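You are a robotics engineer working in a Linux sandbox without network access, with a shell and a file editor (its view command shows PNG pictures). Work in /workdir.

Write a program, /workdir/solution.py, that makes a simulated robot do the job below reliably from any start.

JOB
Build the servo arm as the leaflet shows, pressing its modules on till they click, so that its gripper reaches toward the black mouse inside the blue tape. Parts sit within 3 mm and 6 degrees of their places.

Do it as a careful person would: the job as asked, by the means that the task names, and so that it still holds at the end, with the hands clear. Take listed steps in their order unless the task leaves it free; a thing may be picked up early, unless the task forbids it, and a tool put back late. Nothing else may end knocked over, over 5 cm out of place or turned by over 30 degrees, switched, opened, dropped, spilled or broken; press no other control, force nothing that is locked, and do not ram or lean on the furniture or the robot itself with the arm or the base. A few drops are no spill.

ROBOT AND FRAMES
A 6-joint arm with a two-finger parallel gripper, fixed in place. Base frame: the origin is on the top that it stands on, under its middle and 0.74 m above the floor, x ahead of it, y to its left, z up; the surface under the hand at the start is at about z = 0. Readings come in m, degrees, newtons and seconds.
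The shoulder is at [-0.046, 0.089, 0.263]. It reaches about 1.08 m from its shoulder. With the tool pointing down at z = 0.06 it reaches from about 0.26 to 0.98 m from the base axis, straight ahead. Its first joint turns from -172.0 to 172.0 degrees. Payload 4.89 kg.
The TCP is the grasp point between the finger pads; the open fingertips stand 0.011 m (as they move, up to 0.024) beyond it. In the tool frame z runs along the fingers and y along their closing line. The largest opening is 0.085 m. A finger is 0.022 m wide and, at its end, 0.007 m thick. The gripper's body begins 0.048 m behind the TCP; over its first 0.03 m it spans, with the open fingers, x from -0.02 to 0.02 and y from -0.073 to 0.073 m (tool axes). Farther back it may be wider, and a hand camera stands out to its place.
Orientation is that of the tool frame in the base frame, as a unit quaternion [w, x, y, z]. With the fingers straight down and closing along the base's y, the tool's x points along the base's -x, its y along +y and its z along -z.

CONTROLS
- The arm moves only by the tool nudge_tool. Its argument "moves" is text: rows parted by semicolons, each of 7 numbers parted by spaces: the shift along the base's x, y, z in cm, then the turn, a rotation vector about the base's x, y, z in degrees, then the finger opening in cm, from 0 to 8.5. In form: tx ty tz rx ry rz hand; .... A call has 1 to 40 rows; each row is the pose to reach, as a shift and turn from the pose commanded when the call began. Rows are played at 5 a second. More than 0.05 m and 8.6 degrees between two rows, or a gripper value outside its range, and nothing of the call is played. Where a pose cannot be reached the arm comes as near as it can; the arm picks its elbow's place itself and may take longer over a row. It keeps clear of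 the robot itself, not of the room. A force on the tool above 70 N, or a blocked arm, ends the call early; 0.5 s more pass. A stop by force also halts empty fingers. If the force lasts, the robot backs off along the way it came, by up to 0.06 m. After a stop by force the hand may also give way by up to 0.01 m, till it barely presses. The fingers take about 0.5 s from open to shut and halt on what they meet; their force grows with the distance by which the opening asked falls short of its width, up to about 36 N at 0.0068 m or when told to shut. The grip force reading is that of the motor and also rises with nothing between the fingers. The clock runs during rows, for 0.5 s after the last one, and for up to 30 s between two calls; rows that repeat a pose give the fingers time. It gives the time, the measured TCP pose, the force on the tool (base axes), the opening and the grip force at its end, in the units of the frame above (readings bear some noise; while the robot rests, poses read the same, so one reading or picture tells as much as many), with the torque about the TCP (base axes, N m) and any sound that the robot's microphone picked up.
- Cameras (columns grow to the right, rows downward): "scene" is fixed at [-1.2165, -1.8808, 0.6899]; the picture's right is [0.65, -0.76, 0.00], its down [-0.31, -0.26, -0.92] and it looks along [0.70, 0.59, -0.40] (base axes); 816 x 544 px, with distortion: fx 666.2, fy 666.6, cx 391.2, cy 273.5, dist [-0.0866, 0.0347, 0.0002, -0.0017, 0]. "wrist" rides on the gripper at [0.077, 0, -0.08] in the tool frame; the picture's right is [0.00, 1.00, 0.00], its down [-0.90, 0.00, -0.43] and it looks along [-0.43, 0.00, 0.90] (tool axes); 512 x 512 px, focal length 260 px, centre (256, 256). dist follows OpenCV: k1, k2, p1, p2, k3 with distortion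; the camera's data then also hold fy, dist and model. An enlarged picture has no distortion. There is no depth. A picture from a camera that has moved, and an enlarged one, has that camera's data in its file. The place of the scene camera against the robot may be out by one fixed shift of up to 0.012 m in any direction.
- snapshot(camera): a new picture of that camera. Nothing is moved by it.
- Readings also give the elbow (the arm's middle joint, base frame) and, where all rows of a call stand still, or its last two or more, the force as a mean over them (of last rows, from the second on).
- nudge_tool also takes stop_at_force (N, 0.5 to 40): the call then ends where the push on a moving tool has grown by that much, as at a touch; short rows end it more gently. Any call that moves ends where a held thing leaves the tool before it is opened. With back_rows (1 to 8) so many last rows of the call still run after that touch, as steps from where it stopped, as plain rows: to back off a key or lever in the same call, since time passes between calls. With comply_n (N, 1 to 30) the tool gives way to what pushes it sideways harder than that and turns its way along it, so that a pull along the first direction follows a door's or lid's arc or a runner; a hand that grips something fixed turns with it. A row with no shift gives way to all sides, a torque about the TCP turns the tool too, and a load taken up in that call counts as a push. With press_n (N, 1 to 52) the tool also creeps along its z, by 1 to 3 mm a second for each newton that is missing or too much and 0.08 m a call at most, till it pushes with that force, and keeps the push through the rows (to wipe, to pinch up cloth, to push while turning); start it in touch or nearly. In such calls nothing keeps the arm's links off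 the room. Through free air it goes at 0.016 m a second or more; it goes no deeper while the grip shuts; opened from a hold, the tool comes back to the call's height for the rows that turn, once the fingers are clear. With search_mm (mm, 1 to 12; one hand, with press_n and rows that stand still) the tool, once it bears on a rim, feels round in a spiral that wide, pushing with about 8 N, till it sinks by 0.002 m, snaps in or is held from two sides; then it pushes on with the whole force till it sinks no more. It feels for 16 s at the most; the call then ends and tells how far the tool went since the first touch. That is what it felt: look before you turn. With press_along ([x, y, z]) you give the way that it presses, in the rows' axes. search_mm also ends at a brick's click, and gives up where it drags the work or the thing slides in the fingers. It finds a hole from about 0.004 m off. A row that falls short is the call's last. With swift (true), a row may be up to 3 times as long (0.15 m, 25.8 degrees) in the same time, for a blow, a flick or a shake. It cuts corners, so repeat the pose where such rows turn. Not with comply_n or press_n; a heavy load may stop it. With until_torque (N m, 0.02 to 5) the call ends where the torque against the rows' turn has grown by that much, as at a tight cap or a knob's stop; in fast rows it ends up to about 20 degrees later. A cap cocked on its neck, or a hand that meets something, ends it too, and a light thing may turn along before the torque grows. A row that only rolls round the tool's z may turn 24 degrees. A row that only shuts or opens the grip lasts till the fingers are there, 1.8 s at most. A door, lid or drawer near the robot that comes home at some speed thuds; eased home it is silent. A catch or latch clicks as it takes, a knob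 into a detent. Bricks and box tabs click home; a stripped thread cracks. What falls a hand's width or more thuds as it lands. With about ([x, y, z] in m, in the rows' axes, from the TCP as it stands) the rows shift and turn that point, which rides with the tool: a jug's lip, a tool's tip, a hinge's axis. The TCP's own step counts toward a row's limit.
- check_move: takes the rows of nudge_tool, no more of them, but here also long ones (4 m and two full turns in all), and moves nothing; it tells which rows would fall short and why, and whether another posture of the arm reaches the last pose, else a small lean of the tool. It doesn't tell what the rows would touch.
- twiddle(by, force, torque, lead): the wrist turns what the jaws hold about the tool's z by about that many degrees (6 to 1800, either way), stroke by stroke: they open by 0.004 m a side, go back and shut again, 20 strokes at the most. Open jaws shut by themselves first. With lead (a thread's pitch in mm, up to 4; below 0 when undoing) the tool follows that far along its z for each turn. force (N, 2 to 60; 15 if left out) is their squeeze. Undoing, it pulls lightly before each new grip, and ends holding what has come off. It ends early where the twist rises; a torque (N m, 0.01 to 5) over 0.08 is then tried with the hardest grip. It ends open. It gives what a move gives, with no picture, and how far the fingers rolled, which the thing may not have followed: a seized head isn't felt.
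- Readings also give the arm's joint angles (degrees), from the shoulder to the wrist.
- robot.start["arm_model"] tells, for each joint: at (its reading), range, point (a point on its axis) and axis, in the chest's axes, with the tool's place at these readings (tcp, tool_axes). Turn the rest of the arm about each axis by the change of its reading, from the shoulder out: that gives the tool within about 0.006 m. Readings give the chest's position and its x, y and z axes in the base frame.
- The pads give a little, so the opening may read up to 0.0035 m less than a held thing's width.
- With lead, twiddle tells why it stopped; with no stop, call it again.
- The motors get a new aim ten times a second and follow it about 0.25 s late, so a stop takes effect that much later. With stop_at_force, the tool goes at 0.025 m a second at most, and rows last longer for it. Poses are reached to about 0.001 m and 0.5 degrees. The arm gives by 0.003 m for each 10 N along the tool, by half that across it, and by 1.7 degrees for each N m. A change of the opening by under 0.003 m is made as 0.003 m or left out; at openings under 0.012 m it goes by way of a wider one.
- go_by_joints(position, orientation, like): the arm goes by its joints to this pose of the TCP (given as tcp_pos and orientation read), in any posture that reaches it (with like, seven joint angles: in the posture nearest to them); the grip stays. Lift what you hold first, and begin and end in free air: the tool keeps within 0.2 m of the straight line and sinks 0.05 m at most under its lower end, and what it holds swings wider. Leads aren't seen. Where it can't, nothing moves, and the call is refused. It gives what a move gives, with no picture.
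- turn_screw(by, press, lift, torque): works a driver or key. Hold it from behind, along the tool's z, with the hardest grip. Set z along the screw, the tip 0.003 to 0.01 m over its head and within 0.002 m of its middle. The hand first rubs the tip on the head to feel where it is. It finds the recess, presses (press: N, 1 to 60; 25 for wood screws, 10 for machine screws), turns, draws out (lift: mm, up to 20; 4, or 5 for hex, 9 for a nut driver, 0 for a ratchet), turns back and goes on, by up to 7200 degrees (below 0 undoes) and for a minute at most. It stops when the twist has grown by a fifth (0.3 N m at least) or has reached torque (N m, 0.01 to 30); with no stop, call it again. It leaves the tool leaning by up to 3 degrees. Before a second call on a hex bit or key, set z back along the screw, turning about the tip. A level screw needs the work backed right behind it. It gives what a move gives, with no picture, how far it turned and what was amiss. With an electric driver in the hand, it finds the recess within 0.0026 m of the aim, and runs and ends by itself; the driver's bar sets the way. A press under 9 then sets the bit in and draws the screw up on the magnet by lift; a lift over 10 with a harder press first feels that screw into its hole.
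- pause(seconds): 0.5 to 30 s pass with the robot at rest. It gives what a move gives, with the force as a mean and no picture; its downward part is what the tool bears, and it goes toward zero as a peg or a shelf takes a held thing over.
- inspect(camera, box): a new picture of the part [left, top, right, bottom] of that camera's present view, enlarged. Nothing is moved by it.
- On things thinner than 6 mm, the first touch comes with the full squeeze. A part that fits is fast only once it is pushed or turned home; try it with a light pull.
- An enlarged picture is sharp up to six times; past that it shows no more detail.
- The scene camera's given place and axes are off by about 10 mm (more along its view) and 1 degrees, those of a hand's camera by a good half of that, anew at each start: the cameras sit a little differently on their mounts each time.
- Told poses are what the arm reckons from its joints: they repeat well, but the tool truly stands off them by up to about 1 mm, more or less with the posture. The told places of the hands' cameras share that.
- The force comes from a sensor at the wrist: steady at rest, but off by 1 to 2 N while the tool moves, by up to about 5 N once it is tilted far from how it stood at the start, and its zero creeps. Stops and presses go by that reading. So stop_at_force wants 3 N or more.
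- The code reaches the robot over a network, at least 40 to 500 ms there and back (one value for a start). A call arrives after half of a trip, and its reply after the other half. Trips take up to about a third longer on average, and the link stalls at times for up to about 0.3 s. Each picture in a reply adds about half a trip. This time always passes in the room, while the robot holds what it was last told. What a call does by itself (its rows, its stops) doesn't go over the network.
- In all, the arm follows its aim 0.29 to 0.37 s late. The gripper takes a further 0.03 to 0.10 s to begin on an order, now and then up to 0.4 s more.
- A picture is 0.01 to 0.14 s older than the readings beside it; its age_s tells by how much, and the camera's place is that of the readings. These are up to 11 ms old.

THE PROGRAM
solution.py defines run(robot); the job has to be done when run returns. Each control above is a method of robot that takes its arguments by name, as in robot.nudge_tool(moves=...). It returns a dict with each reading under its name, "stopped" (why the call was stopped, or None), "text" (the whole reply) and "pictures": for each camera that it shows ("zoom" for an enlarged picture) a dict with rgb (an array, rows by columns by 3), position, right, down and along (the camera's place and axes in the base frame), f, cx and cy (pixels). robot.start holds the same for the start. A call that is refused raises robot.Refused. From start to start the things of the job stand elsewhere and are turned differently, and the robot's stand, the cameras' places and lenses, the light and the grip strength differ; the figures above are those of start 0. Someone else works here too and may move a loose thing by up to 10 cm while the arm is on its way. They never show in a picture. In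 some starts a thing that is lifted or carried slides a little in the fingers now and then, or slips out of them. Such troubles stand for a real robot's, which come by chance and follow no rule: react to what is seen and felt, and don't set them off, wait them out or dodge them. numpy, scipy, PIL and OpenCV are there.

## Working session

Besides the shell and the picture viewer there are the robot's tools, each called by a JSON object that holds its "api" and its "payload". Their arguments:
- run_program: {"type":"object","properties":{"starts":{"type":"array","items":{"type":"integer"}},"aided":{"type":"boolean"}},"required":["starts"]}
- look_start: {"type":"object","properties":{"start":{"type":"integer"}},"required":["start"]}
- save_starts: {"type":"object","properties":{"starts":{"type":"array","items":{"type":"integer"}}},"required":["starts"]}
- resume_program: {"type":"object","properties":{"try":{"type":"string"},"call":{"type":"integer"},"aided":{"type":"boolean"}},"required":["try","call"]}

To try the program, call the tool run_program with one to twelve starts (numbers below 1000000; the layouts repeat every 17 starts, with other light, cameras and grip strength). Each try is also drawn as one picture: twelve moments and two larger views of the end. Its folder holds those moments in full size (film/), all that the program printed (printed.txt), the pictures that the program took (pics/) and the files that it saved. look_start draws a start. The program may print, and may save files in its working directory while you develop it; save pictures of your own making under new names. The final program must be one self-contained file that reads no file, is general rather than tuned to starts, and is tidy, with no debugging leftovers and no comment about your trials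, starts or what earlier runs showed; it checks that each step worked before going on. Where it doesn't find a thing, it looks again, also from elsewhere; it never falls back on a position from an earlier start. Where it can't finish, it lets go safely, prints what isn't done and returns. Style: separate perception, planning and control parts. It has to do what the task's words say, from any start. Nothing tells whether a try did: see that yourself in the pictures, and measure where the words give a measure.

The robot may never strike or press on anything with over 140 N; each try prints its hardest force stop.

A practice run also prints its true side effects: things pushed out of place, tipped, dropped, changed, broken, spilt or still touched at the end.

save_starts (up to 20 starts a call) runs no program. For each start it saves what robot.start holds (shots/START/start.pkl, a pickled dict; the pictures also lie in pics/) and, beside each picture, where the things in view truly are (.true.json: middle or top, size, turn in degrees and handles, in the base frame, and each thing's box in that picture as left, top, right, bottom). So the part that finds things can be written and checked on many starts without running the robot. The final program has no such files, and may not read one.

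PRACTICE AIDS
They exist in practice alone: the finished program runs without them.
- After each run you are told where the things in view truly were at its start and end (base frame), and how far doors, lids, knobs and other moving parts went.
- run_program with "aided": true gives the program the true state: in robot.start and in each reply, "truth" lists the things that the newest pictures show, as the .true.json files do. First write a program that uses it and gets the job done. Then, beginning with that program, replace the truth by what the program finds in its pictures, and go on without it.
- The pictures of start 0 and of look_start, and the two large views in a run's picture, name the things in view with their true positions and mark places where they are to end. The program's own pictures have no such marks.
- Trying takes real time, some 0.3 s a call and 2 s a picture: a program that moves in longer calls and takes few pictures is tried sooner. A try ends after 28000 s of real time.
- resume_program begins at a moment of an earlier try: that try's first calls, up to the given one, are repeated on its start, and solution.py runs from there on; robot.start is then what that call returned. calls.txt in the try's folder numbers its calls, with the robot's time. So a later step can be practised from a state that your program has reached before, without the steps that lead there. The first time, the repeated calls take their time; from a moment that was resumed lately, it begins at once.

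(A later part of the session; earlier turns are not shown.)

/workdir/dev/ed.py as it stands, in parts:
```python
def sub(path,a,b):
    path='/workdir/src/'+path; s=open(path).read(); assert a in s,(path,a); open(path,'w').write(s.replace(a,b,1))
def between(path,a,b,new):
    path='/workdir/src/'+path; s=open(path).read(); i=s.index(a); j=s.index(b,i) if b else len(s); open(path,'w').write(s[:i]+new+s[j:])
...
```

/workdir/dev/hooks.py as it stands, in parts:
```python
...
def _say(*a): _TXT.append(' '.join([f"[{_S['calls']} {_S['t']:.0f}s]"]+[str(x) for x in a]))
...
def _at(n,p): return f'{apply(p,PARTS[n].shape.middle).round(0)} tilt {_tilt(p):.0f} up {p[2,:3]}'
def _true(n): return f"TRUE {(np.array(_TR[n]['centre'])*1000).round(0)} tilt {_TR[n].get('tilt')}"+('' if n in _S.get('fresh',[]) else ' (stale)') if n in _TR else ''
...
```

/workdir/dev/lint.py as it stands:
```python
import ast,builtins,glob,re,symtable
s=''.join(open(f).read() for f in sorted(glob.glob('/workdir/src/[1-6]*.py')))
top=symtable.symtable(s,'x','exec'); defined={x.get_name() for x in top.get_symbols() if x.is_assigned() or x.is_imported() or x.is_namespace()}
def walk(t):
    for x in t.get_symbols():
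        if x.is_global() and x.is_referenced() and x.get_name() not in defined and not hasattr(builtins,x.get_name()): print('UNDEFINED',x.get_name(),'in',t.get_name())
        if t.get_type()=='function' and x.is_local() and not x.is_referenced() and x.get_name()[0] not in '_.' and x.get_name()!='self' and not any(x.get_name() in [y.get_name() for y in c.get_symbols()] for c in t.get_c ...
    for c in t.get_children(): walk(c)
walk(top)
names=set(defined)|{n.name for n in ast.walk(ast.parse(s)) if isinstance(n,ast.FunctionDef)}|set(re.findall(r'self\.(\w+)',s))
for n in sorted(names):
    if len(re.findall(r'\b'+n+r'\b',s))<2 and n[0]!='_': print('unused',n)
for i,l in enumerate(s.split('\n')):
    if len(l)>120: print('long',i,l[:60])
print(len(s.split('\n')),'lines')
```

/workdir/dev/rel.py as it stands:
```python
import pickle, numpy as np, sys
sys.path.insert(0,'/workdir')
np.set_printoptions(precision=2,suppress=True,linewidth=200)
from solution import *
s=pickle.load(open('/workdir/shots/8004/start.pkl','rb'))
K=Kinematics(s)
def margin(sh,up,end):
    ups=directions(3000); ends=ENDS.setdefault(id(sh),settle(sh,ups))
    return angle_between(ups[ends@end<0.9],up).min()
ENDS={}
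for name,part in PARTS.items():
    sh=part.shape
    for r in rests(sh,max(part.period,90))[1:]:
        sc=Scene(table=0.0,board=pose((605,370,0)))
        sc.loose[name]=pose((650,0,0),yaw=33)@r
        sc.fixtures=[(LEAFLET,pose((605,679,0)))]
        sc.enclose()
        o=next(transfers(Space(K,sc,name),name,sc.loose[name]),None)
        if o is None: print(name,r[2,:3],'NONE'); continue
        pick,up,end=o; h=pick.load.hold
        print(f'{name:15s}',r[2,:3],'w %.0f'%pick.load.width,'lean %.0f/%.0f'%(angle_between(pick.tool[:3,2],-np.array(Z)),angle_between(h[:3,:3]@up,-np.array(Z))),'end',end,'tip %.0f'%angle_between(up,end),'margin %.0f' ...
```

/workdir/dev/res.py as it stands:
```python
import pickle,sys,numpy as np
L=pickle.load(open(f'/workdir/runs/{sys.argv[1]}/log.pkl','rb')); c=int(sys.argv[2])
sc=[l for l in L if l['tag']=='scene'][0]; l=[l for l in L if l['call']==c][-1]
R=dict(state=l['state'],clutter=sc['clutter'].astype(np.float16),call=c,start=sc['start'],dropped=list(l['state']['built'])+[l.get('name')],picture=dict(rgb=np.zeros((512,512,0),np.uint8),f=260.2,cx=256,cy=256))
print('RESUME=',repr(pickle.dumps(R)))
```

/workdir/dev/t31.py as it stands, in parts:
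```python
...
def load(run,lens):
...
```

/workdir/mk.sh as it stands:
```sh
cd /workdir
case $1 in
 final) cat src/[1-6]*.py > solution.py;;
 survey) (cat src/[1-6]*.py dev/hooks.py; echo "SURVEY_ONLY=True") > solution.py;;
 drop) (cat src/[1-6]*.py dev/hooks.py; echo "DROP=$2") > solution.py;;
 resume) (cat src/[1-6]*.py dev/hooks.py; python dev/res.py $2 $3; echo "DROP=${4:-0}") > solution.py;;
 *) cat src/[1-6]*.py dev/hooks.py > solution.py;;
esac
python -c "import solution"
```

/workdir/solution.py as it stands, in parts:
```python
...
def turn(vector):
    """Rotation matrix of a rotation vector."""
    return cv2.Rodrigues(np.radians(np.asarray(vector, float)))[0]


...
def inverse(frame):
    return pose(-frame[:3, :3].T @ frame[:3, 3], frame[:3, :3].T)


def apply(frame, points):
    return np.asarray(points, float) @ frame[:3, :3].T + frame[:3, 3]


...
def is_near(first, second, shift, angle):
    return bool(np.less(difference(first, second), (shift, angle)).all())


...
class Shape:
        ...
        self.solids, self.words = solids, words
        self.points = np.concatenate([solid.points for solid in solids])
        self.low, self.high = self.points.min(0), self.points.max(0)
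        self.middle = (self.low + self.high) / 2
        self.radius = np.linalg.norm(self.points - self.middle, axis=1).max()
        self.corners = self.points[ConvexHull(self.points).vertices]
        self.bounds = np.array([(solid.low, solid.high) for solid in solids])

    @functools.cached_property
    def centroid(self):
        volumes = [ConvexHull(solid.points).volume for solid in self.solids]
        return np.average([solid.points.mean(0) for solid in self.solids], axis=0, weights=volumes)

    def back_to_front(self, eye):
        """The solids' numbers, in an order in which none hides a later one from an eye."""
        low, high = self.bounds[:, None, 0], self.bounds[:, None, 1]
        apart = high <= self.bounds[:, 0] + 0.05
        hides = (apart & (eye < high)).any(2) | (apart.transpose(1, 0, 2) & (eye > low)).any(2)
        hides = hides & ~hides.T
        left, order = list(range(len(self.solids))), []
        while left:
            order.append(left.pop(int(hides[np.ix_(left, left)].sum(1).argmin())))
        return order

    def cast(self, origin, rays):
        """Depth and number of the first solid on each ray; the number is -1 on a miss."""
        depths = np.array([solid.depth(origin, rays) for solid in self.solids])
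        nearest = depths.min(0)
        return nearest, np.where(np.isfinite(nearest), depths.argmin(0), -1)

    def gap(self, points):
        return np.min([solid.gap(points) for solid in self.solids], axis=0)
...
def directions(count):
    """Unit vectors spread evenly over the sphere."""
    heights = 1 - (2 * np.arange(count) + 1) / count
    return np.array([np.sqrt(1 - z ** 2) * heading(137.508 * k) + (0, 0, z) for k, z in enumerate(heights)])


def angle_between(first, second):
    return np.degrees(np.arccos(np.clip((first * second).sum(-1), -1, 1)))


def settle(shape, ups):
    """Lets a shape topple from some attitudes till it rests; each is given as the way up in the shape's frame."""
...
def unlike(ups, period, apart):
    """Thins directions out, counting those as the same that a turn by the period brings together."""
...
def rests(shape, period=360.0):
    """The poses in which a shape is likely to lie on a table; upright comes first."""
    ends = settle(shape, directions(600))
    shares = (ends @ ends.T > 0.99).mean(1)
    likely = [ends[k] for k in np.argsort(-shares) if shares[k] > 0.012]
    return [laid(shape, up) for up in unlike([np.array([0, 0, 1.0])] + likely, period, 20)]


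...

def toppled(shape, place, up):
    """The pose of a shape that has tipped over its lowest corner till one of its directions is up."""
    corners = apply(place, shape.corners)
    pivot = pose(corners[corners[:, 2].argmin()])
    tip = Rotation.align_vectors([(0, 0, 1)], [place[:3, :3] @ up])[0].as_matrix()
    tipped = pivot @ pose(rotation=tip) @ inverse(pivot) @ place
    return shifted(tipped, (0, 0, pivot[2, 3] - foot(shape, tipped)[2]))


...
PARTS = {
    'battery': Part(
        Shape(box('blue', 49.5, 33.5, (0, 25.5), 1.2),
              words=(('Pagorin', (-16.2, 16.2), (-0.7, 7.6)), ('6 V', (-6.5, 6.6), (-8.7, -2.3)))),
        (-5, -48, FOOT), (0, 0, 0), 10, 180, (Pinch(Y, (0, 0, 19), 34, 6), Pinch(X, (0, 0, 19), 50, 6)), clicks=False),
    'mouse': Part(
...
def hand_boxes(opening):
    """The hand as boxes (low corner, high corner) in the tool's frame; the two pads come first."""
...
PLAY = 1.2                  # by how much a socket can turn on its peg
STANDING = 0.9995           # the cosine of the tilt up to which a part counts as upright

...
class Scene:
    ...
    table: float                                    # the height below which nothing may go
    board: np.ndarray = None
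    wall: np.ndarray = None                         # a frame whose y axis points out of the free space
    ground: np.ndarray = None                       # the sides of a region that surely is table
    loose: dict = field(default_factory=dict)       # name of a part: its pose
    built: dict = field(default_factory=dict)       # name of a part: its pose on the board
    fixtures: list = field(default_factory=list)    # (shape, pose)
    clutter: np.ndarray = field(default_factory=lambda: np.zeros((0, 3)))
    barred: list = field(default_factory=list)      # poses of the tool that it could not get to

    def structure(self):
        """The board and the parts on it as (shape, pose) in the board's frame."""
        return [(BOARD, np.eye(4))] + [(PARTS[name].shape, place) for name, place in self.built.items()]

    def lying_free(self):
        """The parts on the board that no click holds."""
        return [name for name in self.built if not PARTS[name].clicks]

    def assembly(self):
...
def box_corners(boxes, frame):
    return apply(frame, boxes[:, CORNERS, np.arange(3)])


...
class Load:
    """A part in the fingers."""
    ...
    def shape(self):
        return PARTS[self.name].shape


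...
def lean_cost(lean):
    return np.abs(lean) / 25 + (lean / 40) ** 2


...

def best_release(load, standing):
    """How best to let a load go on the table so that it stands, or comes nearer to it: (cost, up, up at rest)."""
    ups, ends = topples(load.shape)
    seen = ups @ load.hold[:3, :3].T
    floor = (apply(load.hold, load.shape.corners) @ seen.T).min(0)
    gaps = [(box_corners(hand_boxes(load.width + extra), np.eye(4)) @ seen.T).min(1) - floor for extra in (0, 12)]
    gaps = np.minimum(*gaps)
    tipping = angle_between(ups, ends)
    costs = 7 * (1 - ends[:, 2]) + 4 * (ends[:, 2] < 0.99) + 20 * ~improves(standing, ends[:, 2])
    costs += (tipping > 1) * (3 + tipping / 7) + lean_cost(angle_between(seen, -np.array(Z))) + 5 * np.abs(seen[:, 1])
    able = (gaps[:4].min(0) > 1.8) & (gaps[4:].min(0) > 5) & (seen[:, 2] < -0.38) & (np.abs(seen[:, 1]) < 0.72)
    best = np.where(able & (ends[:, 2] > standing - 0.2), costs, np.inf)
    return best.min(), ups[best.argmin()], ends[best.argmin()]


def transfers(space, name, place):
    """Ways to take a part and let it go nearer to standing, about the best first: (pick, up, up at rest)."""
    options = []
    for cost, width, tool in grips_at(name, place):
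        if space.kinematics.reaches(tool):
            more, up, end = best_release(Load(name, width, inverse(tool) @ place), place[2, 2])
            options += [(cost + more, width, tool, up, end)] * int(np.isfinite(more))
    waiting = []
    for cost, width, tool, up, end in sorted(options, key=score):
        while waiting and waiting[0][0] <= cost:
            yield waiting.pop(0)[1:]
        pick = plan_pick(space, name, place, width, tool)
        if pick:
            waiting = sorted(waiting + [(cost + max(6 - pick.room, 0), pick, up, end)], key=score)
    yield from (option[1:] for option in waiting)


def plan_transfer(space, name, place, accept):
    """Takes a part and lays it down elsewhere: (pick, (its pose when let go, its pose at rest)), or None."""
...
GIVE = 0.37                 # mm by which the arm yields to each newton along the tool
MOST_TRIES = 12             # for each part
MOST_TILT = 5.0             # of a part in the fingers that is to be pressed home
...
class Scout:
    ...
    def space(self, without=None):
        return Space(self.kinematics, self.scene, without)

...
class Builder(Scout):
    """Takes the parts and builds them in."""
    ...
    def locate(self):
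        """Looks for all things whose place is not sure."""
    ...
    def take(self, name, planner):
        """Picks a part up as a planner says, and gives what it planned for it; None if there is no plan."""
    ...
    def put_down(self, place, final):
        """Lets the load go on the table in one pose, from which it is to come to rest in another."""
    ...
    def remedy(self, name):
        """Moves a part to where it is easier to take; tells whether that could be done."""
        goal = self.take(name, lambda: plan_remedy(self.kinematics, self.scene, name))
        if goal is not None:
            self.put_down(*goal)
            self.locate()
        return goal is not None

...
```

```bash
cd /workdir; grep "tip 0 " dev/rel_before.txt; cat dev/ed.py
```

```text
battery         [-0. -0. -1.] w 34 lean 52/38 end [-1. -0.  0.] tip 0 margin 25
battery         [ 0. -1. -0.] w 50 lean 53/38 end [0. 0. 1.] tip 0 margin 56
battery         [1. 0. 0.] w 34 lean 37/53 end [0. 0. 1.] tip 0 margin 56
stop button     [ 0. -0. -1.] w 30 lean 30/60 end [-0.88 -0.47  0.  ] tip 0 margin 13
stop button     [ 0.29 -0.96  0.  ] w 30 lean 30/60 end [0. 0. 1.] tip 0 margin 52
stop button     [0.29 0.96 0.  ] w 30 lean 30/60 end [0. 0. 1.] tip 0 margin 52
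controller      [ 0.13 -0.   -0.99] w 46 lean 45/38 end [ 1. -0.  0.] tip 0 margin 14
controller      [-0.  1.  0.] w 60 lean 30/60 end [0. 0. 1.] tip 0 margin 72
controller      [-0.   -0.94 -0.35] w 60 lean 7/13 end [ 0. -1. -0.] tip 0 margin 19
base servo      [ 0. -1.  0.] w 53 lean 30/60 end [0. 0. 1.] tip 0 margin 27
base servo      [-0.  1.  0.] w 53 lean 30/60 end [0. 0. 1.] tip 0 margin 27
base servo      [ 0.4  -0.   -0.92] w 20 lean 45/37 end [ 0.96 -0.    0.27] tip 0 margin 21
base servo      [-0.96 -0.    0.27] w 20 lean 37/37 end [0. 0. 1.] tip 0 margin 27
base servo      [ 0.96 -0.    0.27] w 20 lean 45/29 end [0. 0. 1.] tip 0 margin 27
base servo      [-0.84  0.   -0.55] w 20 lean 30/19 end [-0.96 -0.    0.27] tip 0 margin 22
turntable       [ 0.  0. -1.] w 56 lean 37/53 end [-0.47  0.88 -0.  ] tip 0 margin 13
shoulder servo  [ 0.99  0.   -0.16] w 42 lean 60/39 end [0. 0. 1.] tip 0 margin 25
shoulder servo  [-0. -1.  0.] w 41 lean 37/53 end [0. 0. 1.] tip 0 margin 25
shoulder servo  [0. 1. 0.] w 41 lean 37/53 end [0. 0. 1.] tip 0 margin 25
shoulder servo  [-0.54 -0.   -0.84] w 42 lean 60/46 end [-0.66 -0.    0.75] tip 0 margin 18
shoulder servo  [-0.66 -0.    0.75] w 42 lean 23/19 end [0. 0. 1.] tip 0 margin 25
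shoulder servo  [-1.  0. -0.] w 42 lean 53/38 end [0. 0. 1.] tip 0 margin 25
upper arm link  [ 1.  0. -0.] w 32 lean 60/30 end [0. 0. 1.] tip 0 margin 22
upper arm link  [-0. -1. -0.] w 24 lean 45/45 end [0. 0. 1.] tip 0 margin 22
elbow servo     [ 0.99  0.   -0.16] w 42 lean 60/39 end [0. 0. 1.] tip 0 margin 25
elbow servo     [-0. -1.  0.] w 41 lean 37/53 end [0. 0. 1.] tip 0 margin 25
elbow servo     [0. 1. 0.] w 41 lean 37/53 end [0. 0. 1.] tip 0 margin 25
elbow servo     [-0.54 -0.   -0.84] w 42 lean 60/46 end [-0.66 -0.    0.75] tip 0 margin 18
elbow servo     [-0.66 -0.    0.75] w 42 lean 23/19 end [0. 0. 1.] tip 0 margin 25
elbow servo     [-1.  0. -0.] w 42 lean 53/38 end [0. 0. 1.] tip 0 margin 25
forearm         [ 0.   -0.87 -0.49] w 12 lean 29/0 end [-0. -1. -0.] tip 0 margin 25
forearm         [-0.    0.87 -0.49] w 12 lean 29/0 end [0. 1. 0.] tip 0 margin 26
counterweight   [ 0. -0. -1.] w 28 lean 37/52 end [ 1. -0. -0.] tip 0 margin 30
counterweight   [-0.  1. -0.] w 28 lean 60/30 end [0. 0. 1.] tip 0 margin 61
wrist servo     [-0.  1.  0.] w 20 lean 45/45 end [0. 0. 1.] tip 0 margin 13
wrist servo     [-0. -1.  0.] w 20 lean 45/45 end [0. 0. 1.] tip 0 margin 13
wrist servo     [-0.84  0.    0.54] w 34 lean 30/27 end [0. 0. 1.] tip 0 margin 13
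wrist servo     [-0.29 -0.   -0.96] w 34 lean 67/39 end [-0.84  0.    0.54] tip 0 margin 36
gripper         [ 1.   -0.    0.03] w 33 lean 53/36 end [0. 0. 1.] tip 0 margin 8
gripper         [-0.    0.98 -0.18] w 22 lean 52/48 end [0. 0. 1.] tip 0 margin 8
camera          [-1.  0. -0.] w 24 lean 30/60 end [0. 0. 1.] tip 0 margin 32
camera          [0. 1. 0.] w 24 lean 30/60 end [0. 0. 1.] tip 0 margin 32
camera          [-0. -1.  0.] w 24 lean 30/60 end [0. 0. 1.] tip 0 margin 32
camera          [ 0. -0. -1.] w 24 lean 37/53 end [1. 0. 0.] tip 0 margin 11
camera          [ 0.87 -0.    0.49] w 24 lean 22/38 end [0. 0. 1.] tip 0 margin 32
camera          [ 1. -0.  0.] w 24 lean 30/60 end [0. 0. 1.] tip 0 margin 32
def sub(path,a,b):
    path='/workdir/src/'+path; s=open(path).read(); assert a in s,(path,a); open(path,'w').write(s.replace(a,b,1))
def between(path,a,b,new):
    path='/workdir/src/'+path; s=open(path).read(); i=s.index(a); j=s.index(b,i) if b else len(s); open(path,'w').write(s[:i]+new+s[j:])
G,K,E,S,V,P,C,J='10_geometry.py','20_kit.py','30_edges.py','35_search.py','37_survey.py','40_planning.py','50_control.py','60_job.py'
```

```bash
cd /workdir; python - <<'E'
exec(open('dev/ed.py').read())
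between(G,'@functools.cache\ndef topples','def toppled','''@functools.cache
def topples(shape):
    """Attitudes in which a shape may be let go, and those in which it then comes to rest, as ways up.

    The third array tells by how many degrees each attitude lies clear of tipping some other way.
    """
    ups = directions(1500)
    ends = settle(shape, ups)
    margins = np.degrees(np.arccos(np.where(ends @ ends.T > 0.9, -1, ups @ ups.T).max(1).clip(-1, 1)))
    sure = (margins > 8) & (angle_between(ups, ends) < 62)
    flat = np.array(unlike(np.r_[[(0, 0, 1.0)], ends[sure]], 360, 5))
    return (np.r_[flat, ups[sure]], np.r_[flat, flat[(ends[sure] @ flat.T).argmax(1)]],
            np.r_[np.full(len(flat), 90), margins[sure]])


''')
sub(P,'''    barred: list = field(default_factory=list)      # poses of the tool that it could not get to
''','''    barred: list = field(default_factory=list)      # poses of the tool that it could not get to
    mishaps: list = field(default_factory=list)     # (name, hold, way up) of releases after which a part fell wrong
''')
sub(P,'''def best_release(load, standing):''','''def best_release(load, standing, mishaps):''')
sub(P,'''    ups, ends = topples(load.shape)
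''','''    ups, ends, margins = topples(load.shape)
''')
sub(P,'''    able = (gaps[:4].min(0) > 1.8)''','''    costs += np.maximum(SAFE_TIP - margins, 0) / 2
    for name, hold, up in mishaps:
        if name == load.name:
            costs += 6 * is_near(hold, load.hold, 12, 12) + 6 * (tipping > 1) * (angle_between(ups, up) < 12)
    able = (gaps[:4].min(0) > 1.8)''')
sub(P,'''best_release(Load(name, width, inverse(tool) @ place), place[2, 2])''','''best_release(Load(name, width, inverse(tool) @ place), place[2, 2], space.scene.mishaps)''')
sub(P,'''STANDING = 0.9995 ''','''SAFE_TIP = 24.0             # how far past its balance a part is best let go, as its true weight is not known
STANDING = 0.9995 ''')
sub(J,'''            self.put_down(*goal)
            self.locate()
''','''            (released, final), hold = goal, self.load.hold
            self.put_down(released, final)
            self.locate()
            if self.scene.loose[name][2, 2] < final[2, 2] - 0.2:
                self.scene.mishaps.append((name, hold, released[2, :3]))
''')
sub(C,'MOST_TRIES = 12 ','MOST_TRIES = 16 ')
E
grep -n "topples" src/*.py dev/*.py
cat >> dev/hooks.py <<'E'


_TIPPED=set(); _adv=Builder.advance; _br=best_release
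def _advance(self,name):
    global best_release
    if globals().get('TIP') is not None and name not in _TIPPED and name in self.scene.loose and name in globals().get('ONLY',PARTS):
        _TIPPED.add(name); part=PARTS[name]; rs=rests(part.shape,max(part.period,90))[1:]
        k=TIP.get(round(float(self.kinematics.shoulder[0]))*1000+round(float(self.kinematics.shoulder[1])),0) if isinstance(TIP,dict) else _RND.randrange(60)
        T=rs[k%len(rs)][2,:3]; Ts=np.array([turn((0,0,a))@T for a in np.arange(0,360,part.period)])
        off=lambda u: np.degrees(np.arccos(np.clip((u@Ts.T).max(-1),-1,1)))
        def br(load,standing,m):
            ups,ends,margins=topples(load.shape); seen=ups@load.hold[:3,:3].T
            floor=(apply(load.hold,load.shape.corners)@seen.T).min(0)
            gaps=np.minimum(*[(box_corners(hand_boxes(load.width+e),np.eye(4))@seen.T).min(1)-floor for e in (0,12)])
            costs=off(ends)/3+lean_cost(angle_between(seen,-np.array(Z)))+np.maximum(24-margins,0)/2+angle_between(ups,ends)/10
            able=(gaps[:4].min(0)>1.8)&(gaps[4:].min(0)>5)&(seen[:,2]<-0.38)&(np.abs(seen[:,1])<0.72)&(off(ends)<off(self.scene.loose[name][2,:3])-10)
            b=np.where(able,costs,np.inf); return b.min(),ups[b.argmin()],ends[b.argmin()]
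        _say('TIP',name,'aim',T)
        for _ in range(3):
            if off(self.scene.loose[name][2,:3])<15: break
            best_release=br
            try: goal=self.take(name,lambda: plan_transfer(self.space(name),name,self.scene.loose[name],lambda p:True))
            finally: best_release=_br
            if goal is None: break
            self.put_down(*goal); self.locate()
        _say('TIPPED',name,_at(name,self.scene.loose[name]),_true(name))
    _adv(self,name)
Builder.advance=_advance
_rem=Builder.remedy
def _remedy(self,name):
    n=len(self.scene.mishaps); r=_rem(self,name)
    if len(self.scene.mishaps)>n: _say('MISHAP',name,_at(name,self.scene.loose[name]),_true(name))
    return r
Builder.remedy=_remedy
E
sed -i 's|^ resume)| tip) (cat src/[1-6]*.py dev/hooks.py; echo "TIP=True") > solution.py;;\n resume)|' mk.sh
sh mk.sh final; python dev/lint.py | grep -v "unused local"; time python dev/rel.py > dev/rel_after.txt; diff dev/rel_before.txt dev/rel_after.txt
```

```text
src/10_geometry.py:264:def topples(shape):
src/40_planning.py:588:    ups, ends, margins = topples(load.shape)
dev/final_027.py:264:def topples(shape):
dev/final_027.py:1807:    ups, ends = topples(load.shape)
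dev/final_038.py:264:def topples(shape):
dev/final_038.py:1807:    ups, ends = topples(load.shape)
dev/final_047.py:264:def topples(shape):
dev/final_047.py:1830:    ups, ends = topples(load.shape)
dev/final_056.py:264:def topples(shape):
dev/final_056.py:1852:    ups, ends = topples(load.shape)
unused run
2684 lines
4c4
< mouse           [ 0.1  0.  -1. ] w 52 lean 60/54 end [0. 0. 1.] tip 60 margin 16
---
> mouse           [ 0.1  0.  -1. ] w 52 lean 60/57 end [0. 0. 1.] tip 57 margin 19
21c21
< turntable       [ 0.  0. -1.] w 56 lean 37/53 end [-0.47  0.88 -0.  ] tip 0 margin 13
---
> turntable       [ 0.  0. -1.] w 56 lean 38/53 end [-0.96 -0.29  0.  ] tip 0 margin 12
36,37c36,37
< forearm         [-0.  1. -0.] w 12 lean 15/23 end [0. 0. 1.] tip 52 margin 7
< forearm         [ 0. -1.  0.] w 12 lean 15/25 end [0. 0. 1.] tip 50 margin 9
---
> forearm         [-0.  1. -0.] w 12 lean 15/39 end [0. 0. 1.] tip 36 margin 23
> forearm         [ 0. -1.  0.] w 12 lean 15/45 end [0. 0. 1.] tip 31 margin 29
39c39
< forearm         [ 0.   -0.87 -0.49] w 12 lean 29/0 end [-0. -1. -0.] tip 0 margin 25
---
> forearm         [ 0.   -0.87 -0.49] w 12 lean 29/0 end [ 0. -1. -0.] tip 0 margin 26
46c46
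< wrist servo     [ 0.89  0.   -0.45] w 34 lean 60/43 end [0. 0. 1.] tip 15 margin 7
---
> wrist servo     [ 0.89  0.   -0.45] w 34 lean 60/48 end [0. 0. 1.] tip 13 margin 12
real	1m48.182s
user	1m23.931s
sys	0m0.808s
```

```bash
cd /workdir; sh mk.sh tip; tail -2 solution.py
```

```text
Builder.remedy=_remedy
TIP=True
```

{"api": "run_program", "payload": {"starts": [2,5,9,14], "aided": true}}

```text
start 2: the program ran to its end; ended at 687 s after 426 calls; force stops 0; side effects: none; picture: runs/062_start2/film.png
truly, at the start (base frame, m): arm battery middle [0.288, -0.382, 0.013], turned -113.0 degrees; black mouse middle [0.663, -0.21, 0.016], turned -55.0 degrees; servo controller middle [0.374, -0.022, 0.012], turned 142.0 degrees; red stop button middle [0.554, -0.119, 0.013], turned -94.0 degrees; base servo middle [0.942, -0.436, 0.024], turned -115.0 degrees; turntable middle [0.7, -0.742, 0.012], turned 93.0 degrees; shoulder servo middle [0.8, -0.545, 0.024], turned 101.0 degrees; upper arm link middle [0.742, -0.59, 0.039], turned 149.0 degrees; blue elbow servo middle [0.696, -0.526, 0.024], turned 74.0 degrees; forearm tube middle [0.919, -0.573, 0.013], turned 32.0 degrees; counterweight middle [0.527, -0.546, 0.008], turned 154.0 degrees; wrist servo middle [0.459, -0.149, 0.033], turned -79.0 degrees; small gripper middle [0.348, -0.431, 0.06], turned 91.0 degrees; white camera middle [0.494, 0.003, 0.013], turned 40.0 degrees; arm base board middle [0.583, -0.343, 0.019], turned -45.0 degrees; wooden gripper stand middle [0.332, -0.17, 0.047], turned -45.0 degrees
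truly, at the end (base frame, m): arm battery middle [0.546, -0.373, 0.029], turned -45.0 degrees; black mouse middle [0.548, -0.258, 0.03], turned -45.0 degrees; servo controller middle [0.312, -0.3, 0.022], turned 113.0 degrees; red stop button middle [0.489, -0.316, 0.03], turned -137.0 degrees; base servo middle [0.942, -0.436, 0.024], turned -115.0 degrees; turntable middle [0.7, -0.742, 0.012], turned 93.0 degrees; shoulder servo middle [0.8, -0.545, 0.024], turned 101.0 degrees; upper arm link middle [0.742, -0.59, 0.039], turned 149.0 degrees; blue elbow servo middle [0.696, -0.526, 0.024], turned 74.0 degrees; forearm tube middle [0.919, -0.573, 0.013], turned 32.0 degrees; counterweight middle [0.527, -0.546, 0.008], turned 154.0 degrees; wrist servo middle [0.459, -0.149, 0.033], turned -79.0 degrees; small gripper middle [0.348, -0.431, 0.06], turned 91.0 degrees; white camera middle [0.494, 0.003, 0.013], turned 40.0 degrees; wooden gripper stand middle [0.332, -0.17, 0.047], turned -45.0 degrees; arm base board middle [0.583, -0.343, 0.019], turned -45.0 degrees
Not built in: controller, base servo, turntable, shoulder servo, upper arm link, elbow servo, forearm, counterweight, wrist servo, gripper, camera
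drops 0 slips 0 other retries 17

start 5: the program ran to its end; ended at 3097 s after 1673 calls; force stops 0; side effects: none; picture: runs/062_start5/film.png
truly, at the start (base frame, m): black mouse middle [0.56, 0.429, 0.016], turned -2.0 degrees; servo controller middle [0.456, 0.371, 0.012], turned -103.0 degrees; base servo middle [0.861, 0.395, 0.024], turned 48.0 degrees; turntable middle [0.685, 0.107, 0.012], turned 67.0 degrees; shoulder servo middle [0.842, 0.162, 0.024], turned 7.0 degrees; upper arm link middle [1.022, 0.118, 0.039], turned -159.0 degrees; blue elbow servo middle [0.939, 0.06, 0.024], turned -101.0 degrees; forearm tube middle [0.733, 0.435, 0.013], turned -14.0 degrees; counterweight middle [0.983, 0.32, 0.008], turned 32.0 degrees; wrist servo middle [0.6, 0.109, 0.033], turned -68.0 degrees; small gripper middle [0.262, 0.219, 0.06], turned -134.0 degrees; white camera middle [0.43, 0.269, 0.013], turned -66.0 degrees; wooden gripper stand middle [0.355, 0.215, 0.047], turned 0.0 degrees
truly, at the end (base frame, m): arm battery middle [0.65, 0.222, 0.029], turned 0.0 degrees; black mouse middle [0.57, 0.305, 0.03], turned 0.0 degrees; servo controller middle [0.733, 0.222, 0.029], turned 0.0 degrees; red stop button middle [0.57, 0.222, 0.03], turned 0.0 degrees; base servo middle [0.72, 0.305, 0.04], turned 0.0 degrees; turntable middle [0.73, 0.305, 0.066], turned 180.0 degrees; shoulder servo middle [0.738, 0.305, 0.091], turned 0.0 degrees; upper arm link middle [0.73, 0.305, 0.144], turned 180.0 degrees; blue elbow servo middle [0.737, 0.305, 0.197], turned 0.0 degrees; forearm tube middle [0.691, 0.305, 0.223], turned 0.0 degrees; counterweight middle [0.76, 0.305, 0.234], turned 0.0 degrees; wrist servo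 middle [0.595, 0.304, 0.215], turned 0.0 degrees; small gripper middle [0.57, 0.305, 0.162], turned 0.0 degrees; white camera middle [0.595, 0.305, 0.251], turned 0.0 degrees; arm base board middle [0.655, 0.27, 0.019], turned 0.0 degrees
The servo arm is built.
drops 0 slips 7 other retries 2

start 9: the program ran to its end; ended at 2581 s after 1351 calls; force stops 0; side effects: none; picture: runs/062_start9/film.png
truly, at the start (base frame, m): arm battery middle [0.49, -0.046, 0.013], turned -57.0 degrees; black mouse middle [0.601, -0.16, 0.016], turned -48.0 degrees; servo controller middle [0.407, -0.131, 0.012], turned -117.0 degrees; red stop button middle [0.481, 0.034, 0.013], turned -75.0 degrees; base servo middle [0.619, -0.605, 0.024], turned -173.0 degrees; turntable middle [0.703, -0.572, 0.012], turned 95.0 degrees; shoulder servo middle [0.761, -0.666, 0.024], turned -67.0 degrees; upper arm link middle [0.854, -0.571, 0.039], turned 158.0 degrees; blue elbow servo middle [0.845, -0.418, 0.024], turned 53.0 degrees; forearm tube middle [0.776, -0.293, 0.013], turned -50.0 degrees; counterweight middle [0.685, -0.212, 0.008], turned -25.0 degrees; wrist servo middle [0.381, 0.011, 0.033], turned 143.0 degrees; small gripper middle [0.215, -0.215, 0.06], turned 156.0 degrees; white camera middle [0.488, -0.135, 0.013], turned 141.0 degrees; wooden gripper stand middle [0.332, -0.17, 0.047], turned -45.0 degrees; arm base board middle [0.583, -0.343, 0.019], turned -45.0 degrees
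truly, at the end (base frame, m): arm battery middle [0.546, -0.374, 0.029], turned -45.0 degrees; black mouse middle [0.548, -0.258, 0.03], turned -45.0 degrees; servo controller middle [0.605, -0.432, 0.029], turned -45.0 degrees; red stop button middle [0.49, -0.317, 0.03], turned -135.0 degrees; base servo middle [0.654, -0.364, 0.04], turned -45.0 degrees; turntable middle [0.661, -0.371, 0.066], turned 135.0 degrees; shoulder servo middle [0.667, -0.377, 0.091], turned -45.0 degrees; upper arm link middle [0.661, -0.371, 0.144], turned 135.0 degrees; blue elbow servo middle [0.666, -0.376, 0.197], turned -45.0 degrees; forearm tube middle [0.633, -0.343, 0.223], turned -45.0 degrees; counterweight middle [0.682, -0.392, 0.234], turned -45.0 degrees; wrist servo middle [0.565, -0.276, 0.215], turned -45.0 degrees; small gripper middle [0.548, -0.258, 0.162], turned 135.0 degrees; white camera middle [0.566, -0.275, 0.251], turned -45.0 degrees; arm base board middle [0.584, -0.343, 0.019], turned -45.0 degrees
The servo arm is built.
drops 0 slips 0 other retries 2

start 14: the program ran to its end; ended at 1980 s after 1049 calls; force stops 0; side effects: none; picture: runs/062_start14/film.png
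truly, at the start (base frame, m): arm battery middle [0.386, 0.363, 0.013], turned 78.0 degrees; black mouse middle [0.371, 0.131, 0.016], turned 11.0 degrees; servo controller middle [0.298, 0.33, 0.012], turned 59.0 degrees; red stop button middle [0.443, 0.417, 0.013], turned -17.0 degrees; base servo middle [0.913, 0.376, 0.024], turned 66.0 degrees; turntable middle [0.77, 0.003, 0.012], turned 125.0 degrees; shoulder servo middle [0.939, 0.299, 0.024], turned -138.0 degrees; upper arm link middle [0.713, 0.135, 0.039], turned -50.0 degrees; blue elbow servo middle [1.012, 0.141, 0.024], turned 149.0 degrees; forearm tube middle [0.641, 0.43, 0.013], turned -5.0 degrees; counterweight middle [0.851, 0.446, 0.008], turned -79.0 degrees; wrist servo middle [0.479, 0.113, 0.033], turned -20.0 degrees; small gripper middle [0.308, 0.455, 0.06], turned 30.0 degrees; white camera middle [0.366, 0.263, 0.013], turned 180.0 degrees; wooden gripper stand middle [0.305, 0.215, 0.047], turned 0.0 degrees; green terminal block middle [0.147, 0.355, 0.011], turned 0.0 degrees
truly, at the end (base frame, m): arm battery middle [0.6, 0.222, 0.029], turned 0.0 degrees; black mouse middle [0.52, 0.305, 0.03], turned 0.0 degrees; servo controller middle [0.29, 0.331, 0.03], turned 0.0 degrees; red stop button middle [0.52, 0.222, 0.03], turned -90.0 degrees; base servo middle [0.913, 0.376, 0.024], turned 66.0 degrees; turntable middle [0.77, 0.003, 0.012], turned 125.0 degrees; shoulder servo middle [0.939, 0.299, 0.024], turned -138.0 degrees; upper arm link middle [0.713, 0.135, 0.039], turned -50.0 degrees; blue elbow servo middle [1.012, 0.141, 0.024], turned 149.0 degrees; forearm tube middle [0.641, 0.43, 0.013], turned -5.0 degrees; counterweight middle [0.851, 0.446, 0.008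], turned -79.0 degrees; wrist servo middle [0.479, 0.113, 0.033], turned -20.0 degrees; small gripper middle [0.308, 0.455, 0.06], turned 30.0 degrees; arm base board middle [0.605, 0.27, 0.019], turned 0.0 degrees
Not built in: controller, base servo, turntable, shoulder servo, upper arm link, elbow servo, forearm, counterweight, wrist servo, gripper, camera
drops 0 slips 0 other retries 16
```

```bash
cd /workdir; for r in 062_start2 062_start14; do echo == $r; awk '/TIP controller/{p=1} p' runs/$r/log.txt | grep -v "stop_at_force\|press_n" | cut -c1-250 | head -48; done
```

```text
== 062_start2
[348 610s] TIP controller aim [ 0.13 -0.   -0.99]
[351 618s]    examine controller 0.81 [0.02 0.   0.13] [-0.01 -0.01  0.25] (0.7s)
[356 626s] put_down
[362 639s]       SHORT [ 9.44  3.59 -4.83] [-0.09  0.15  0.08] F [ 1.9 -0.7 -0.6]
[362 639s]       {}  [ 256.  -322.2   55.8] F [ 1.9 -0.7 -0.6] Tz 0.13 w 69.2 ["out of reach, approached as far as the arm can: row 3 (row 3: the arm would meet the robot's body"]
[363 640s]       SHORT [ 9.64  3.69 -4.83] [0. 0. 0.] F [ 2.3 -0.4 -0.6]
[363 640s]       {}  [ 256.2 -322.1   55.8] F [ 2.3 -0.4 -0.6] Tz 0.09 w 69.2 ["out of reach, approached as far as the arm can: row 1 (row 1: the arm would meet the robot's body"]
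[363 640s] PRINT Trying again: the arm fell short of its aim.
[363 640s] recover
[365 642s]       SHORT [ 33.89  13.06 -16.75] [0. 0. 0.] F [ 2.  -0.3 -0.5]
[365 642s]       {}  [ 256.2 -322.1   55.8] F [ 2.  -0.3 -0.5] Tz 0.09 w 69.2 ["out of reach, approached as far as the arm can: row 1 (row 1: the arm would meet the robot's body"]
[366 643s]       SHORT [ 33.89  13.06 -16.75] [0. 0. 0.] F [ 1.7 -0.8 -0.2]
[366 643s]       {}  [ 256.2 -322.1   55.8] F [ 1.7 -0.8 -0.2] Tz 0.12 w 69.2 ["out of reach, approached as far as the arm can: row 1 (row 1: the arm would meet the robot's body"]
[366 643s] PRINT Trying again: the arm fell short of its aim.
[366 643s] recover
[368 645s]       SHORT [ 33.89  13.06 -16.75] [0. 0. 0.] F [ 2.2 -0.7 -0.3]
[368 645s]       {}  [ 256.2 -322.1   55.8] F [ 2.2 -0.7 -0.3] Tz 0.13 w 69.2 ["out of reach, approached as far as the arm can: row 1 (row 1: the arm would meet the robot's body"]
[369 646s]       SHORT [ 33.89  13.06 -16.75] [0. 0. 0.] F [ 1.8 -0.6 -0.6]
[369 646s]       {}  [ 256.2 -322.1   55.8] F [ 1.8 -0.6 -0.6] Tz 0.1 w 69.2 ["out of reach, approached as far as the arm can: row 1 (row 1: the arm would meet the robot's body"]
[369 646s] PRINT Trying again: the arm fell short of its aim.
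[369 646s] recover
[371 648s]       SHORT [ 33.89  13.06 -16.75] [0. 0. 0.] F [ 2.1 -0.8 -0.2]
[371 648s]       {}  [ 256.2 -322.1   55.8] F [ 2.1 -0.8 -0.2] Tz 0.14 w 69.2 ["out of reach, approached as far as the arm can: row 1 (row 1: the arm would meet the robot's body"]
[372 649s]       SHORT [ 33.89  13.06 -16.75] [0. 0. 0.] F [ 2.  -0.9 -0.3]
[372 649s]       {}  [ 256.2 -322.1   55.8] F [ 2.  -0.9 -0.3] Tz 0.16 w 69.2 ["out of reach, approached as far as the arm can: row 1 (row 1: the arm would meet the robot's body"]
[372 649s] PRINT Trying again: the arm fell short of its aim.
[372 649s] recover
[374 651s]       SHORT [ 33.89  13.06 -16.75] [0. 0. 0.] F [ 2.2 -0.7 -0.4]
[374 651s]       {}  [ 256.2 -322.1   55.8] F [ 2.2 -0.7 -0.4] Tz 0.14 w 69.2 ["out of reach, approached as far as the arm can: row 1 (row 1: the arm would meet the robot's body"]
[375 652s]       SHORT [ 33.89  13.06 -16.75] [0. 0. 0.] F [ 1.8 -0.6 -0.3]
[375 652s]       {}  [ 256.2 -322.1   55.8] F [ 1.8 -0.6 -0.3] Tz 0.1 w 69.2 ["out of reach, approached as far as the arm can: row 1 (row 1: the arm would meet the robot's body"]
[375 652s] PRINT Trying again: the arm fell short of its aim.
[375 652s] recover
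[377 654s]       SHORT [ 33.89  13.06 -16.75] [0. 0. 0.] F [ 2.1 -0.9 -0.8]
[377 654s]       {}  [ 256.2 -322.1   55.8] F [ 2.1 -0.9 -0.8] Tz 0.15 w 69.2 ["out of reach, approached as far as the arm can: row 1 (row 1: the arm would meet the robot's body"]
[378 655s]       SHORT [ 33.89  13.06 -16.75] [0. 0. 0.] F [ 1.9 -1.  -0.2]
[378 655s]       {}  [ 256.2 -322.1   55.8] F [ 1.9 -1.  -0.2] Tz 0.15 w 69.2 ["out of reach, approached as far as the arm can: row 1 (row 1: the arm would meet the robot's body"]
[378 655s] PRINT Trying again: the arm fell short of its aim.
[378 655s] recover
[380 657s]       SHORT [ 33.89  13.06 -16.75] [0. 0. 0.] F [ 2.3 -0.8 -0.3]
[380 657s]       {}  [ 256.2 -322.1   55.8] F [ 2.3 -0.8 -0.3] Tz 0.17 w 69.2 ["out of reach, approached as far as the arm can: row 1 (row 1: the arm would meet the robot's body"]
[381 658s]       SHORT [ 33.89  13.06 -16.75] [0. 0. 0.] F [ 1.9 -0.8 -0.5]
[381 658s]       {}  [ 256.2 -322.1   55.8] F [ 1.9 -0.8 -0.5] Tz 0.14 w 69.2 ["out of reach, approached as far as the arm can: row 1 (row 1: the arm would meet the robot's body"]
[381 658s] PRINT Trying again: the arm fell short of its aim.
[381 658s] recover
[383 660s]       SHORT [ 33.89  13.06 -16.75] [0. 0. 0.] F [ 2.1 -0.6 -0.5]
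[383 660s]       {}  [ 256.2 -322.1   55.8] F [ 2.1 -0.6 -0.5] Tz 0.13 w 69.2 ["out of reach, approached as far as the arm can: row 1 (row 1: the arm would meet the robot's body"]
[384 660s]       SHORT [ 33.89  13.06 -16.75] [0. 0. 0.] F [ 2.4 -0.6 -0.4]
== 062_start14
[328 545s] TIP controller aim [-1. -0. -0.]
[331 553s]    examine controller 0.86 [-0.07  0.07  0.11] [-0.01  0.01 -0.01] (0.9s)
[336 561s] put_down
[342 573s] search controller
[351 583s]    far_apart controller 0.58 [303. 330.  30.] tilt 90 up [-1. -0.  0.] TRUE [295. 330.  29.] tilt 105 (0.0s)
[363 599s]    study controller 0.78 [295. 330.  29.] tilt 105 up [-0.96 -0.   -0.26] 4 views TRUE [295. 330.  29.] tilt 105 (21.2s)
[366 626s]    examine controller 0.95 [ 0.28 -0.35  0.06] [-0.   -0.01 -0.22] (0.6s)
[371 634s] put_down
[374 636s]    slide_in_hand [-5.24 -0.08 26.87] [ 0.01  5.22 -0.01] (3.9s)
[378 645s]    examine controller 0.95 [4.61 0.1  0.02] [-0.01  0.01  0.12] (0.8s)
[378 645s] TIPPED controller [290. 330.  30.] tilt 90 up [-1.  0. -0.] TRUE [290. 331.  30.] tilt 90
[378 645s] advance controller
[378 645s]    plan_remedy controller w 46 lean 30/48 tip 12 room 9.0 from [290. 330.  30.] tilt 90 up [-1.  0. -0.] to [282. 332.  12.] tilt 0 up [ 0. -0.  1.] (2.3s)
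[381 655s]    examine controller 0.79 [11.76  0.49 -0.36] [   0.01    0.02 -179.85] (0.8s)
[381 655s]    plan_remedy controller w 46 lean 38/34 tip 18 room 9.0 from [278. 331.  30.] tilt 90 up [-1.  0. -0.] to [290. 328.  12.] tilt 0 up [-0. -0.  1.] (0.7s)
[384 661s]    examine controller 0.90 [-12.14  -0.29   0.03] [  -0.      0.02 -179.94] (0.7s)
[384 661s]    plan_remedy controller w 46 lean 30/48 tip 12 room 9.0 from [289. 331.  30.] tilt 90 up [-1.  0. -0.] to [282. 332.  12.] tilt 0 up [ 0. -0.  1.] (0.8s)
[387 667s]    examine controller 0.79 [12.11  0.32  0.11] [ -0.01  -0.02 179.96] (0.7s)
[387 667s]    plan_remedy controller w 46 lean 38/34 tip 18 room 9.0 from [278. 331.  30.] tilt 90 up [-1.  0. -0.] to [290. 328.  12.] tilt 0 up [-0. -0.  1.] (0.6s)
[390 673s]    examine controller 0.92 [-11.98  -0.35   0.01] [  -0.      0.02 -179.98] (0.5s)
[390 673s]    plan_remedy controller w 46 lean 30/48 tip 12 room 9.0 from [289. 331.  30.] tilt 90 up [-1.  0. -0.] to [282. 332.  12.] tilt 0 up [ 0. -0.  1.] (0.7s)
[393 678s]    examine controller 0.80 [11.92  0.19  0.01] [ -0.01  -0.02 179.95] (0.8s)
[393 678s]    plan_remedy controller w 46 lean 38/34 tip 18 room 9.0 from [278. 331.  30.] tilt 90 up [-1.  0. -0.] to [290. 328.  12.] tilt 0 up [-0. -0.  1.] (0.5s)
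[396 684s]    examine controller 0.88 [-11.97  -0.08   0.03] [   0.      0.02 -179.94] (0.6s)
[396 684s]    plan_remedy controller w 46 lean 30/48 tip 12 room 9.0 from [289. 331.  30.] tilt 90 up [-1.  0. -0.] to [282. 332.  12.] tilt 0 up [ 0. -0.  1.] (0.6s)
[399 689s]    examine controller 0.79 [11.93  0.06 -0.08] [ -0.01  -0.01 179.86] (0.8s)
[399 689s]    plan_remedy controller w 46 lean 38/34 tip 18 room 9.0 from [278. 331.  30.] tilt 90 up [-1.  0. -0.] to [290. 328.  12.] tilt 0 up [-0. -0.  1.] (0.6s)
[402 695s]    examine controller 0.92 [-12.07  -0.04   0.03] [  -0.01    0.02 -179.81] (0.5s)
[402 695s] PRINT Trying again: the controller could not be approached.
[402 695s] recover
[404 699s] search controller
[413 712s]    far_apart controller 0.80 [290. 331.  30.] tilt 90 up [-1. -0. -0.] TRUE [290. 331.  30.] tilt 90 (0.0s)
[413 712s] advance controller
[413 712s]    plan_remedy controller w 46 lean 30/48 tip 12 room 9.0 from [290. 331.  30.] tilt 90 up [-1. -0. -0.] to [282. 332.  12.] tilt 0 up [ 0. -0.  1.] (0.8s)
[416 728s]    examine controller 0.80 [12.04 -0.04  0.1 ] [   0.     -0.01 -179.92] (0.8s)
[416 728s]    plan_remedy controller w 46 lean 38/34 tip 18 room 9.0 from [279. 331.  30.] tilt 90 up [-1. -0. -0.] to [290. 328.  12.] tilt 0 up [-0. -0.  1.] (0.6s)
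[419 734s]    examine controller 0.89 [-12.16   0.11   0.04] [  -0.02    0.02 -179.98] (0.6s)
[419 734s]    plan_remedy controller w 46 lean 30/48 tip 12 room 9.0 from [289. 331.  30.] tilt 90 up [-1. -0. -0.] to [282. 332.  12.] tilt 0 up [ 0. -0.  1.] (0.8s)
[422 739s]    examine controller 0.78 [12.13  0.13  0.05] [   0.01   -0.01 -179.85] (0.7s)
[422 739s]    plan_remedy controller w 46 lean 38/34 tip 18 room 9.0 from [279. 331.  30.] tilt 90 up [-1. -0. -0.] to [290. 328.  12.] tilt 0 up [-0. -0.  1.] (0.5s)
[425 745s]    examine controller 0.89 [-12.17  -0.31  -0.05] [  0.01  -0.02 179.8 ] (0.7s)
[425 745s]    plan_remedy controller w 46 lean 30/48 tip 12 room 9.0 from [289. 331.  30.] tilt 90 up [-1.  0. -0.] to [282. 332.  12.] tilt 0 up [ 0. -0.  1.] (1.0s)
[428 751s]    examine controller 0.79 [11.96  0.23 -0.02] [   0.01    0.   -179.95] (0.8s)
[428 751s]    plan_remedy controller w 46 lean 38/34 tip 18 room 9.0 from [278. 331.  30.] tilt 90 up [-1. -0. -0.] to [290. 328.  12.] tilt 0 up [-0. -0.  1.] (0.5s)
[431 757s]    examine controller 0.90 [-12.07  -0.07  -0.05] [  0.    -0.02 179.9 ] (0.6s)
[431 757s]    plan_remedy controller w 46 lean 30/48 tip 12 room 9.0 from [289. 331.  30.] tilt 90 up [-1.  0. -0.] to [282. 332.  12.] tilt 0 up [ 0. -0.  1.] (0.8s)
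[434 763s]    examine controller 0.80 [12.11 -0.   -0.03] [   0.01    0.01 -179.99] (0.7s)
[434 763s]    plan_remedy controller w 46 lean 38/34 tip 18 room 9.0 from [278. 331.  30.] tilt 90 up [-1.  0. -0.] to [290. 328.  12.] tilt 0 up [-0. -0.  1.] (0.5s)
```

```bash
cd /workdir; for r in 062_start5 062_start9; do echo == $r; grep "TIPPED\|MISHAP\|Trying\|SLIP" runs/$r/log.txt | cut -c1-170; done
```

```text
== 062_start5
[157 254s] TIPPED battery [302. 310.  13.] tilt 180 up [-0. -0. -1.] TRUE [302. 311.  13.] tilt 180
[223 361s] TIPPED mouse [561. 429.  16.] tilt 0 up [0. 0. 1.] TRUE [560. 429.  16.] tilt 0
[297 485s] TIPPED stop button [355. 390.  14.] tilt 180 up [ 0. -0. -1.] TRUE [355. 391.  13.] tilt 180
[379 640s] TIPPED controller [380. 368.  30.] tilt 90 up [ 1. -0.  0.] TRUE [379. 368.  30.] tilt 90
[456 804s] TIPPED base servo [874. 272.  11.] tilt 90 up [-0.  1.  0.] TRUE [873. 272.  10.] tilt 90
[533 951s] TIPPED turntable [734.  90.  12.] tilt 180 up [ 0.  0. -1.] TRUE [734.  90.  12.] tilt 180
[573 1056s] PRINT Trying again: the turntable could not be approached.
[620 1167s] PRINT Trying again: the turntable could not be approached.
[742 1381s] TIPPED shoulder servo [835. 109.  20.] tilt 147 up [-0.54 -0.   -0.84] TRUE [835. 109.  19.] tilt 147
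[752 1396s] SLIP shoulder servo [833.2 110.1  85.7]
[752 1396s] PRINT Trying again: the part slipped out of the fingers.
[838 1534s] TIPPED upper arm link [869. 155.  17.] tilt 90 up [-0. -1. -0.] TRUE [869. 156.  16.] tilt 90
[893 1634s] SLIP upper arm link [868.5 156.9  92.3]
[893 1634s] PRINT Trying again: the part slipped out of the fingers.
[971 1761s] TIPPED elbow servo [895.  70.  24.] tilt 41 up [-0.66 -0.    0.75] TRUE [895.  70.  23.] tilt 39
[994 1804s] SLIP elbow servo [897.8  75.   75.2]
[994 1804s] PRINT Trying again: the part slipped out of the fingers.
[1089 1993s] TIPPED forearm [711. 432.  13.] tilt 180 up [ 0. -0. -1.] TRUE [711. 432.  13.] tilt 180
[1101 2049s] SLIP forearm [690.3 429.7  86.7]
[1101 2049s] PRINT Trying again: the part slipped out of the fingers.
[1221 2285s] TIPPED counterweight [875. 246.   9.] tilt 180 up [ 0. -0. -1.] TRUE [875. 247.   8.] tilt 180
[1231 2309s] SLIP counterweight [874.8 228.9  83.1]
[1231 2309s] PRINT Trying again: the part slipped out of the fingers.
[1331 2493s] SLIP counterweight [874.6 223.9 283.6]
[1331 2493s] PRINT Trying again: the part slipped out of the fingers.
[1427 2650s] TIPPED wrist servo [596.  88.  26.] tilt 57 up [-0.84  0.    0.54] TRUE [595.  89.  26.] tilt 58
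[1437 2679s] SLIP wrist servo [594.7  87.4  66.1]
[1437 2679s] PRINT Trying again: the part slipped out of the fingers.
[1549 2859s] TIPPED gripper [296. 310.  11.] tilt 89 up [ 1.   -0.    0.02] TRUE [296. 311.  10.] tilt 89
[1620 2987s] TIPPED camera [436. 310.  13.] tilt 90 up [-0. -1.  0.] TRUE [435. 310.  12.] tilt 90
== 062_start9
[138 242s] TIPPED battery [512. -45.  16.] tilt 90 up [ 0. -1. -0.] TRUE [512. -45.  17.] tilt 90
[170 299s] TIPPED mouse [ 601. -161.   15.] tilt 0 up [-0.  0.  1.] TRUE [ 601. -160.   16.] tilt 0
[222 370s] TIPPED stop button [481.  39.  15.] tilt 90 up [ 0.29 -0.96  0.  ] TRUE [482.  39.  15.] tilt 90
[316 534s] TIPPED controller [526. -31.  22.] tilt 90 up [ 0. -1. -0.] TRUE [526. -31.  23.] tilt 90
[400 716s] TIPPED base servo [ 598. -612.   24.] tilt 123 up [-0.84 -0.   -0.55] TRUE [ 597. -612.   24.] tilt 122
[488 856s] TIPPED turntable [ 701. -564.   11.] tilt 180 up [ 0.  0. -1.] TRUE [ 701. -564.   12.] tilt 180
[527 954s] PRINT Trying again: the turntable could not be approached.
[605 1087s] TIPPED shoulder servo [ 668. -598.   22.] tilt 90 up [-1.  0.  0.] TRUE [ 667. -598.   23.] tilt 90
[667 1190s] TIPPED upper arm link [ 751. -490.   12.] tilt 90 up [ 1.  0. -0.] TRUE [ 751. -490.   13.] tilt 90
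[810 1474s] TIPPED elbow servo [ 767. -470.   20.] tilt 90 up [-0.  1.  0.] TRUE [ 767. -471.   21.] tilt 90
[920 1726s] TIPPED forearm [ 710. -527.   13.] tilt 119 up [-0.   -0.87 -0.49] TRUE [ 710. -527.   13.] tilt 119
[1019 1987s] TIPPED counterweight [498. -33.  14.] tilt 90 up [-0. -1.  0.] TRUE [499. -33.  14.] tilt 90
[1111 2149s] TIPPED wrist servo [484.  39.  33.] tilt 163 up [-0.29 -0.   -0.96] TRUE [484.  38.  33.] tilt 164
[1193 2291s] TIPPED gripper [ 301. -315.   23.] tilt 100 up [-0.    0.98 -0.18] TRUE [ 301. -315.   23.] tilt 101
[1204 2303s] PRINT Trying again: there is no way to carry the gripper.
[1297 2478s] TIPPED camera [ 485. -131.   12.] tilt 90 up [-0. -1.  0.] TRUE [ 485. -131.   12.] tilt 90
```

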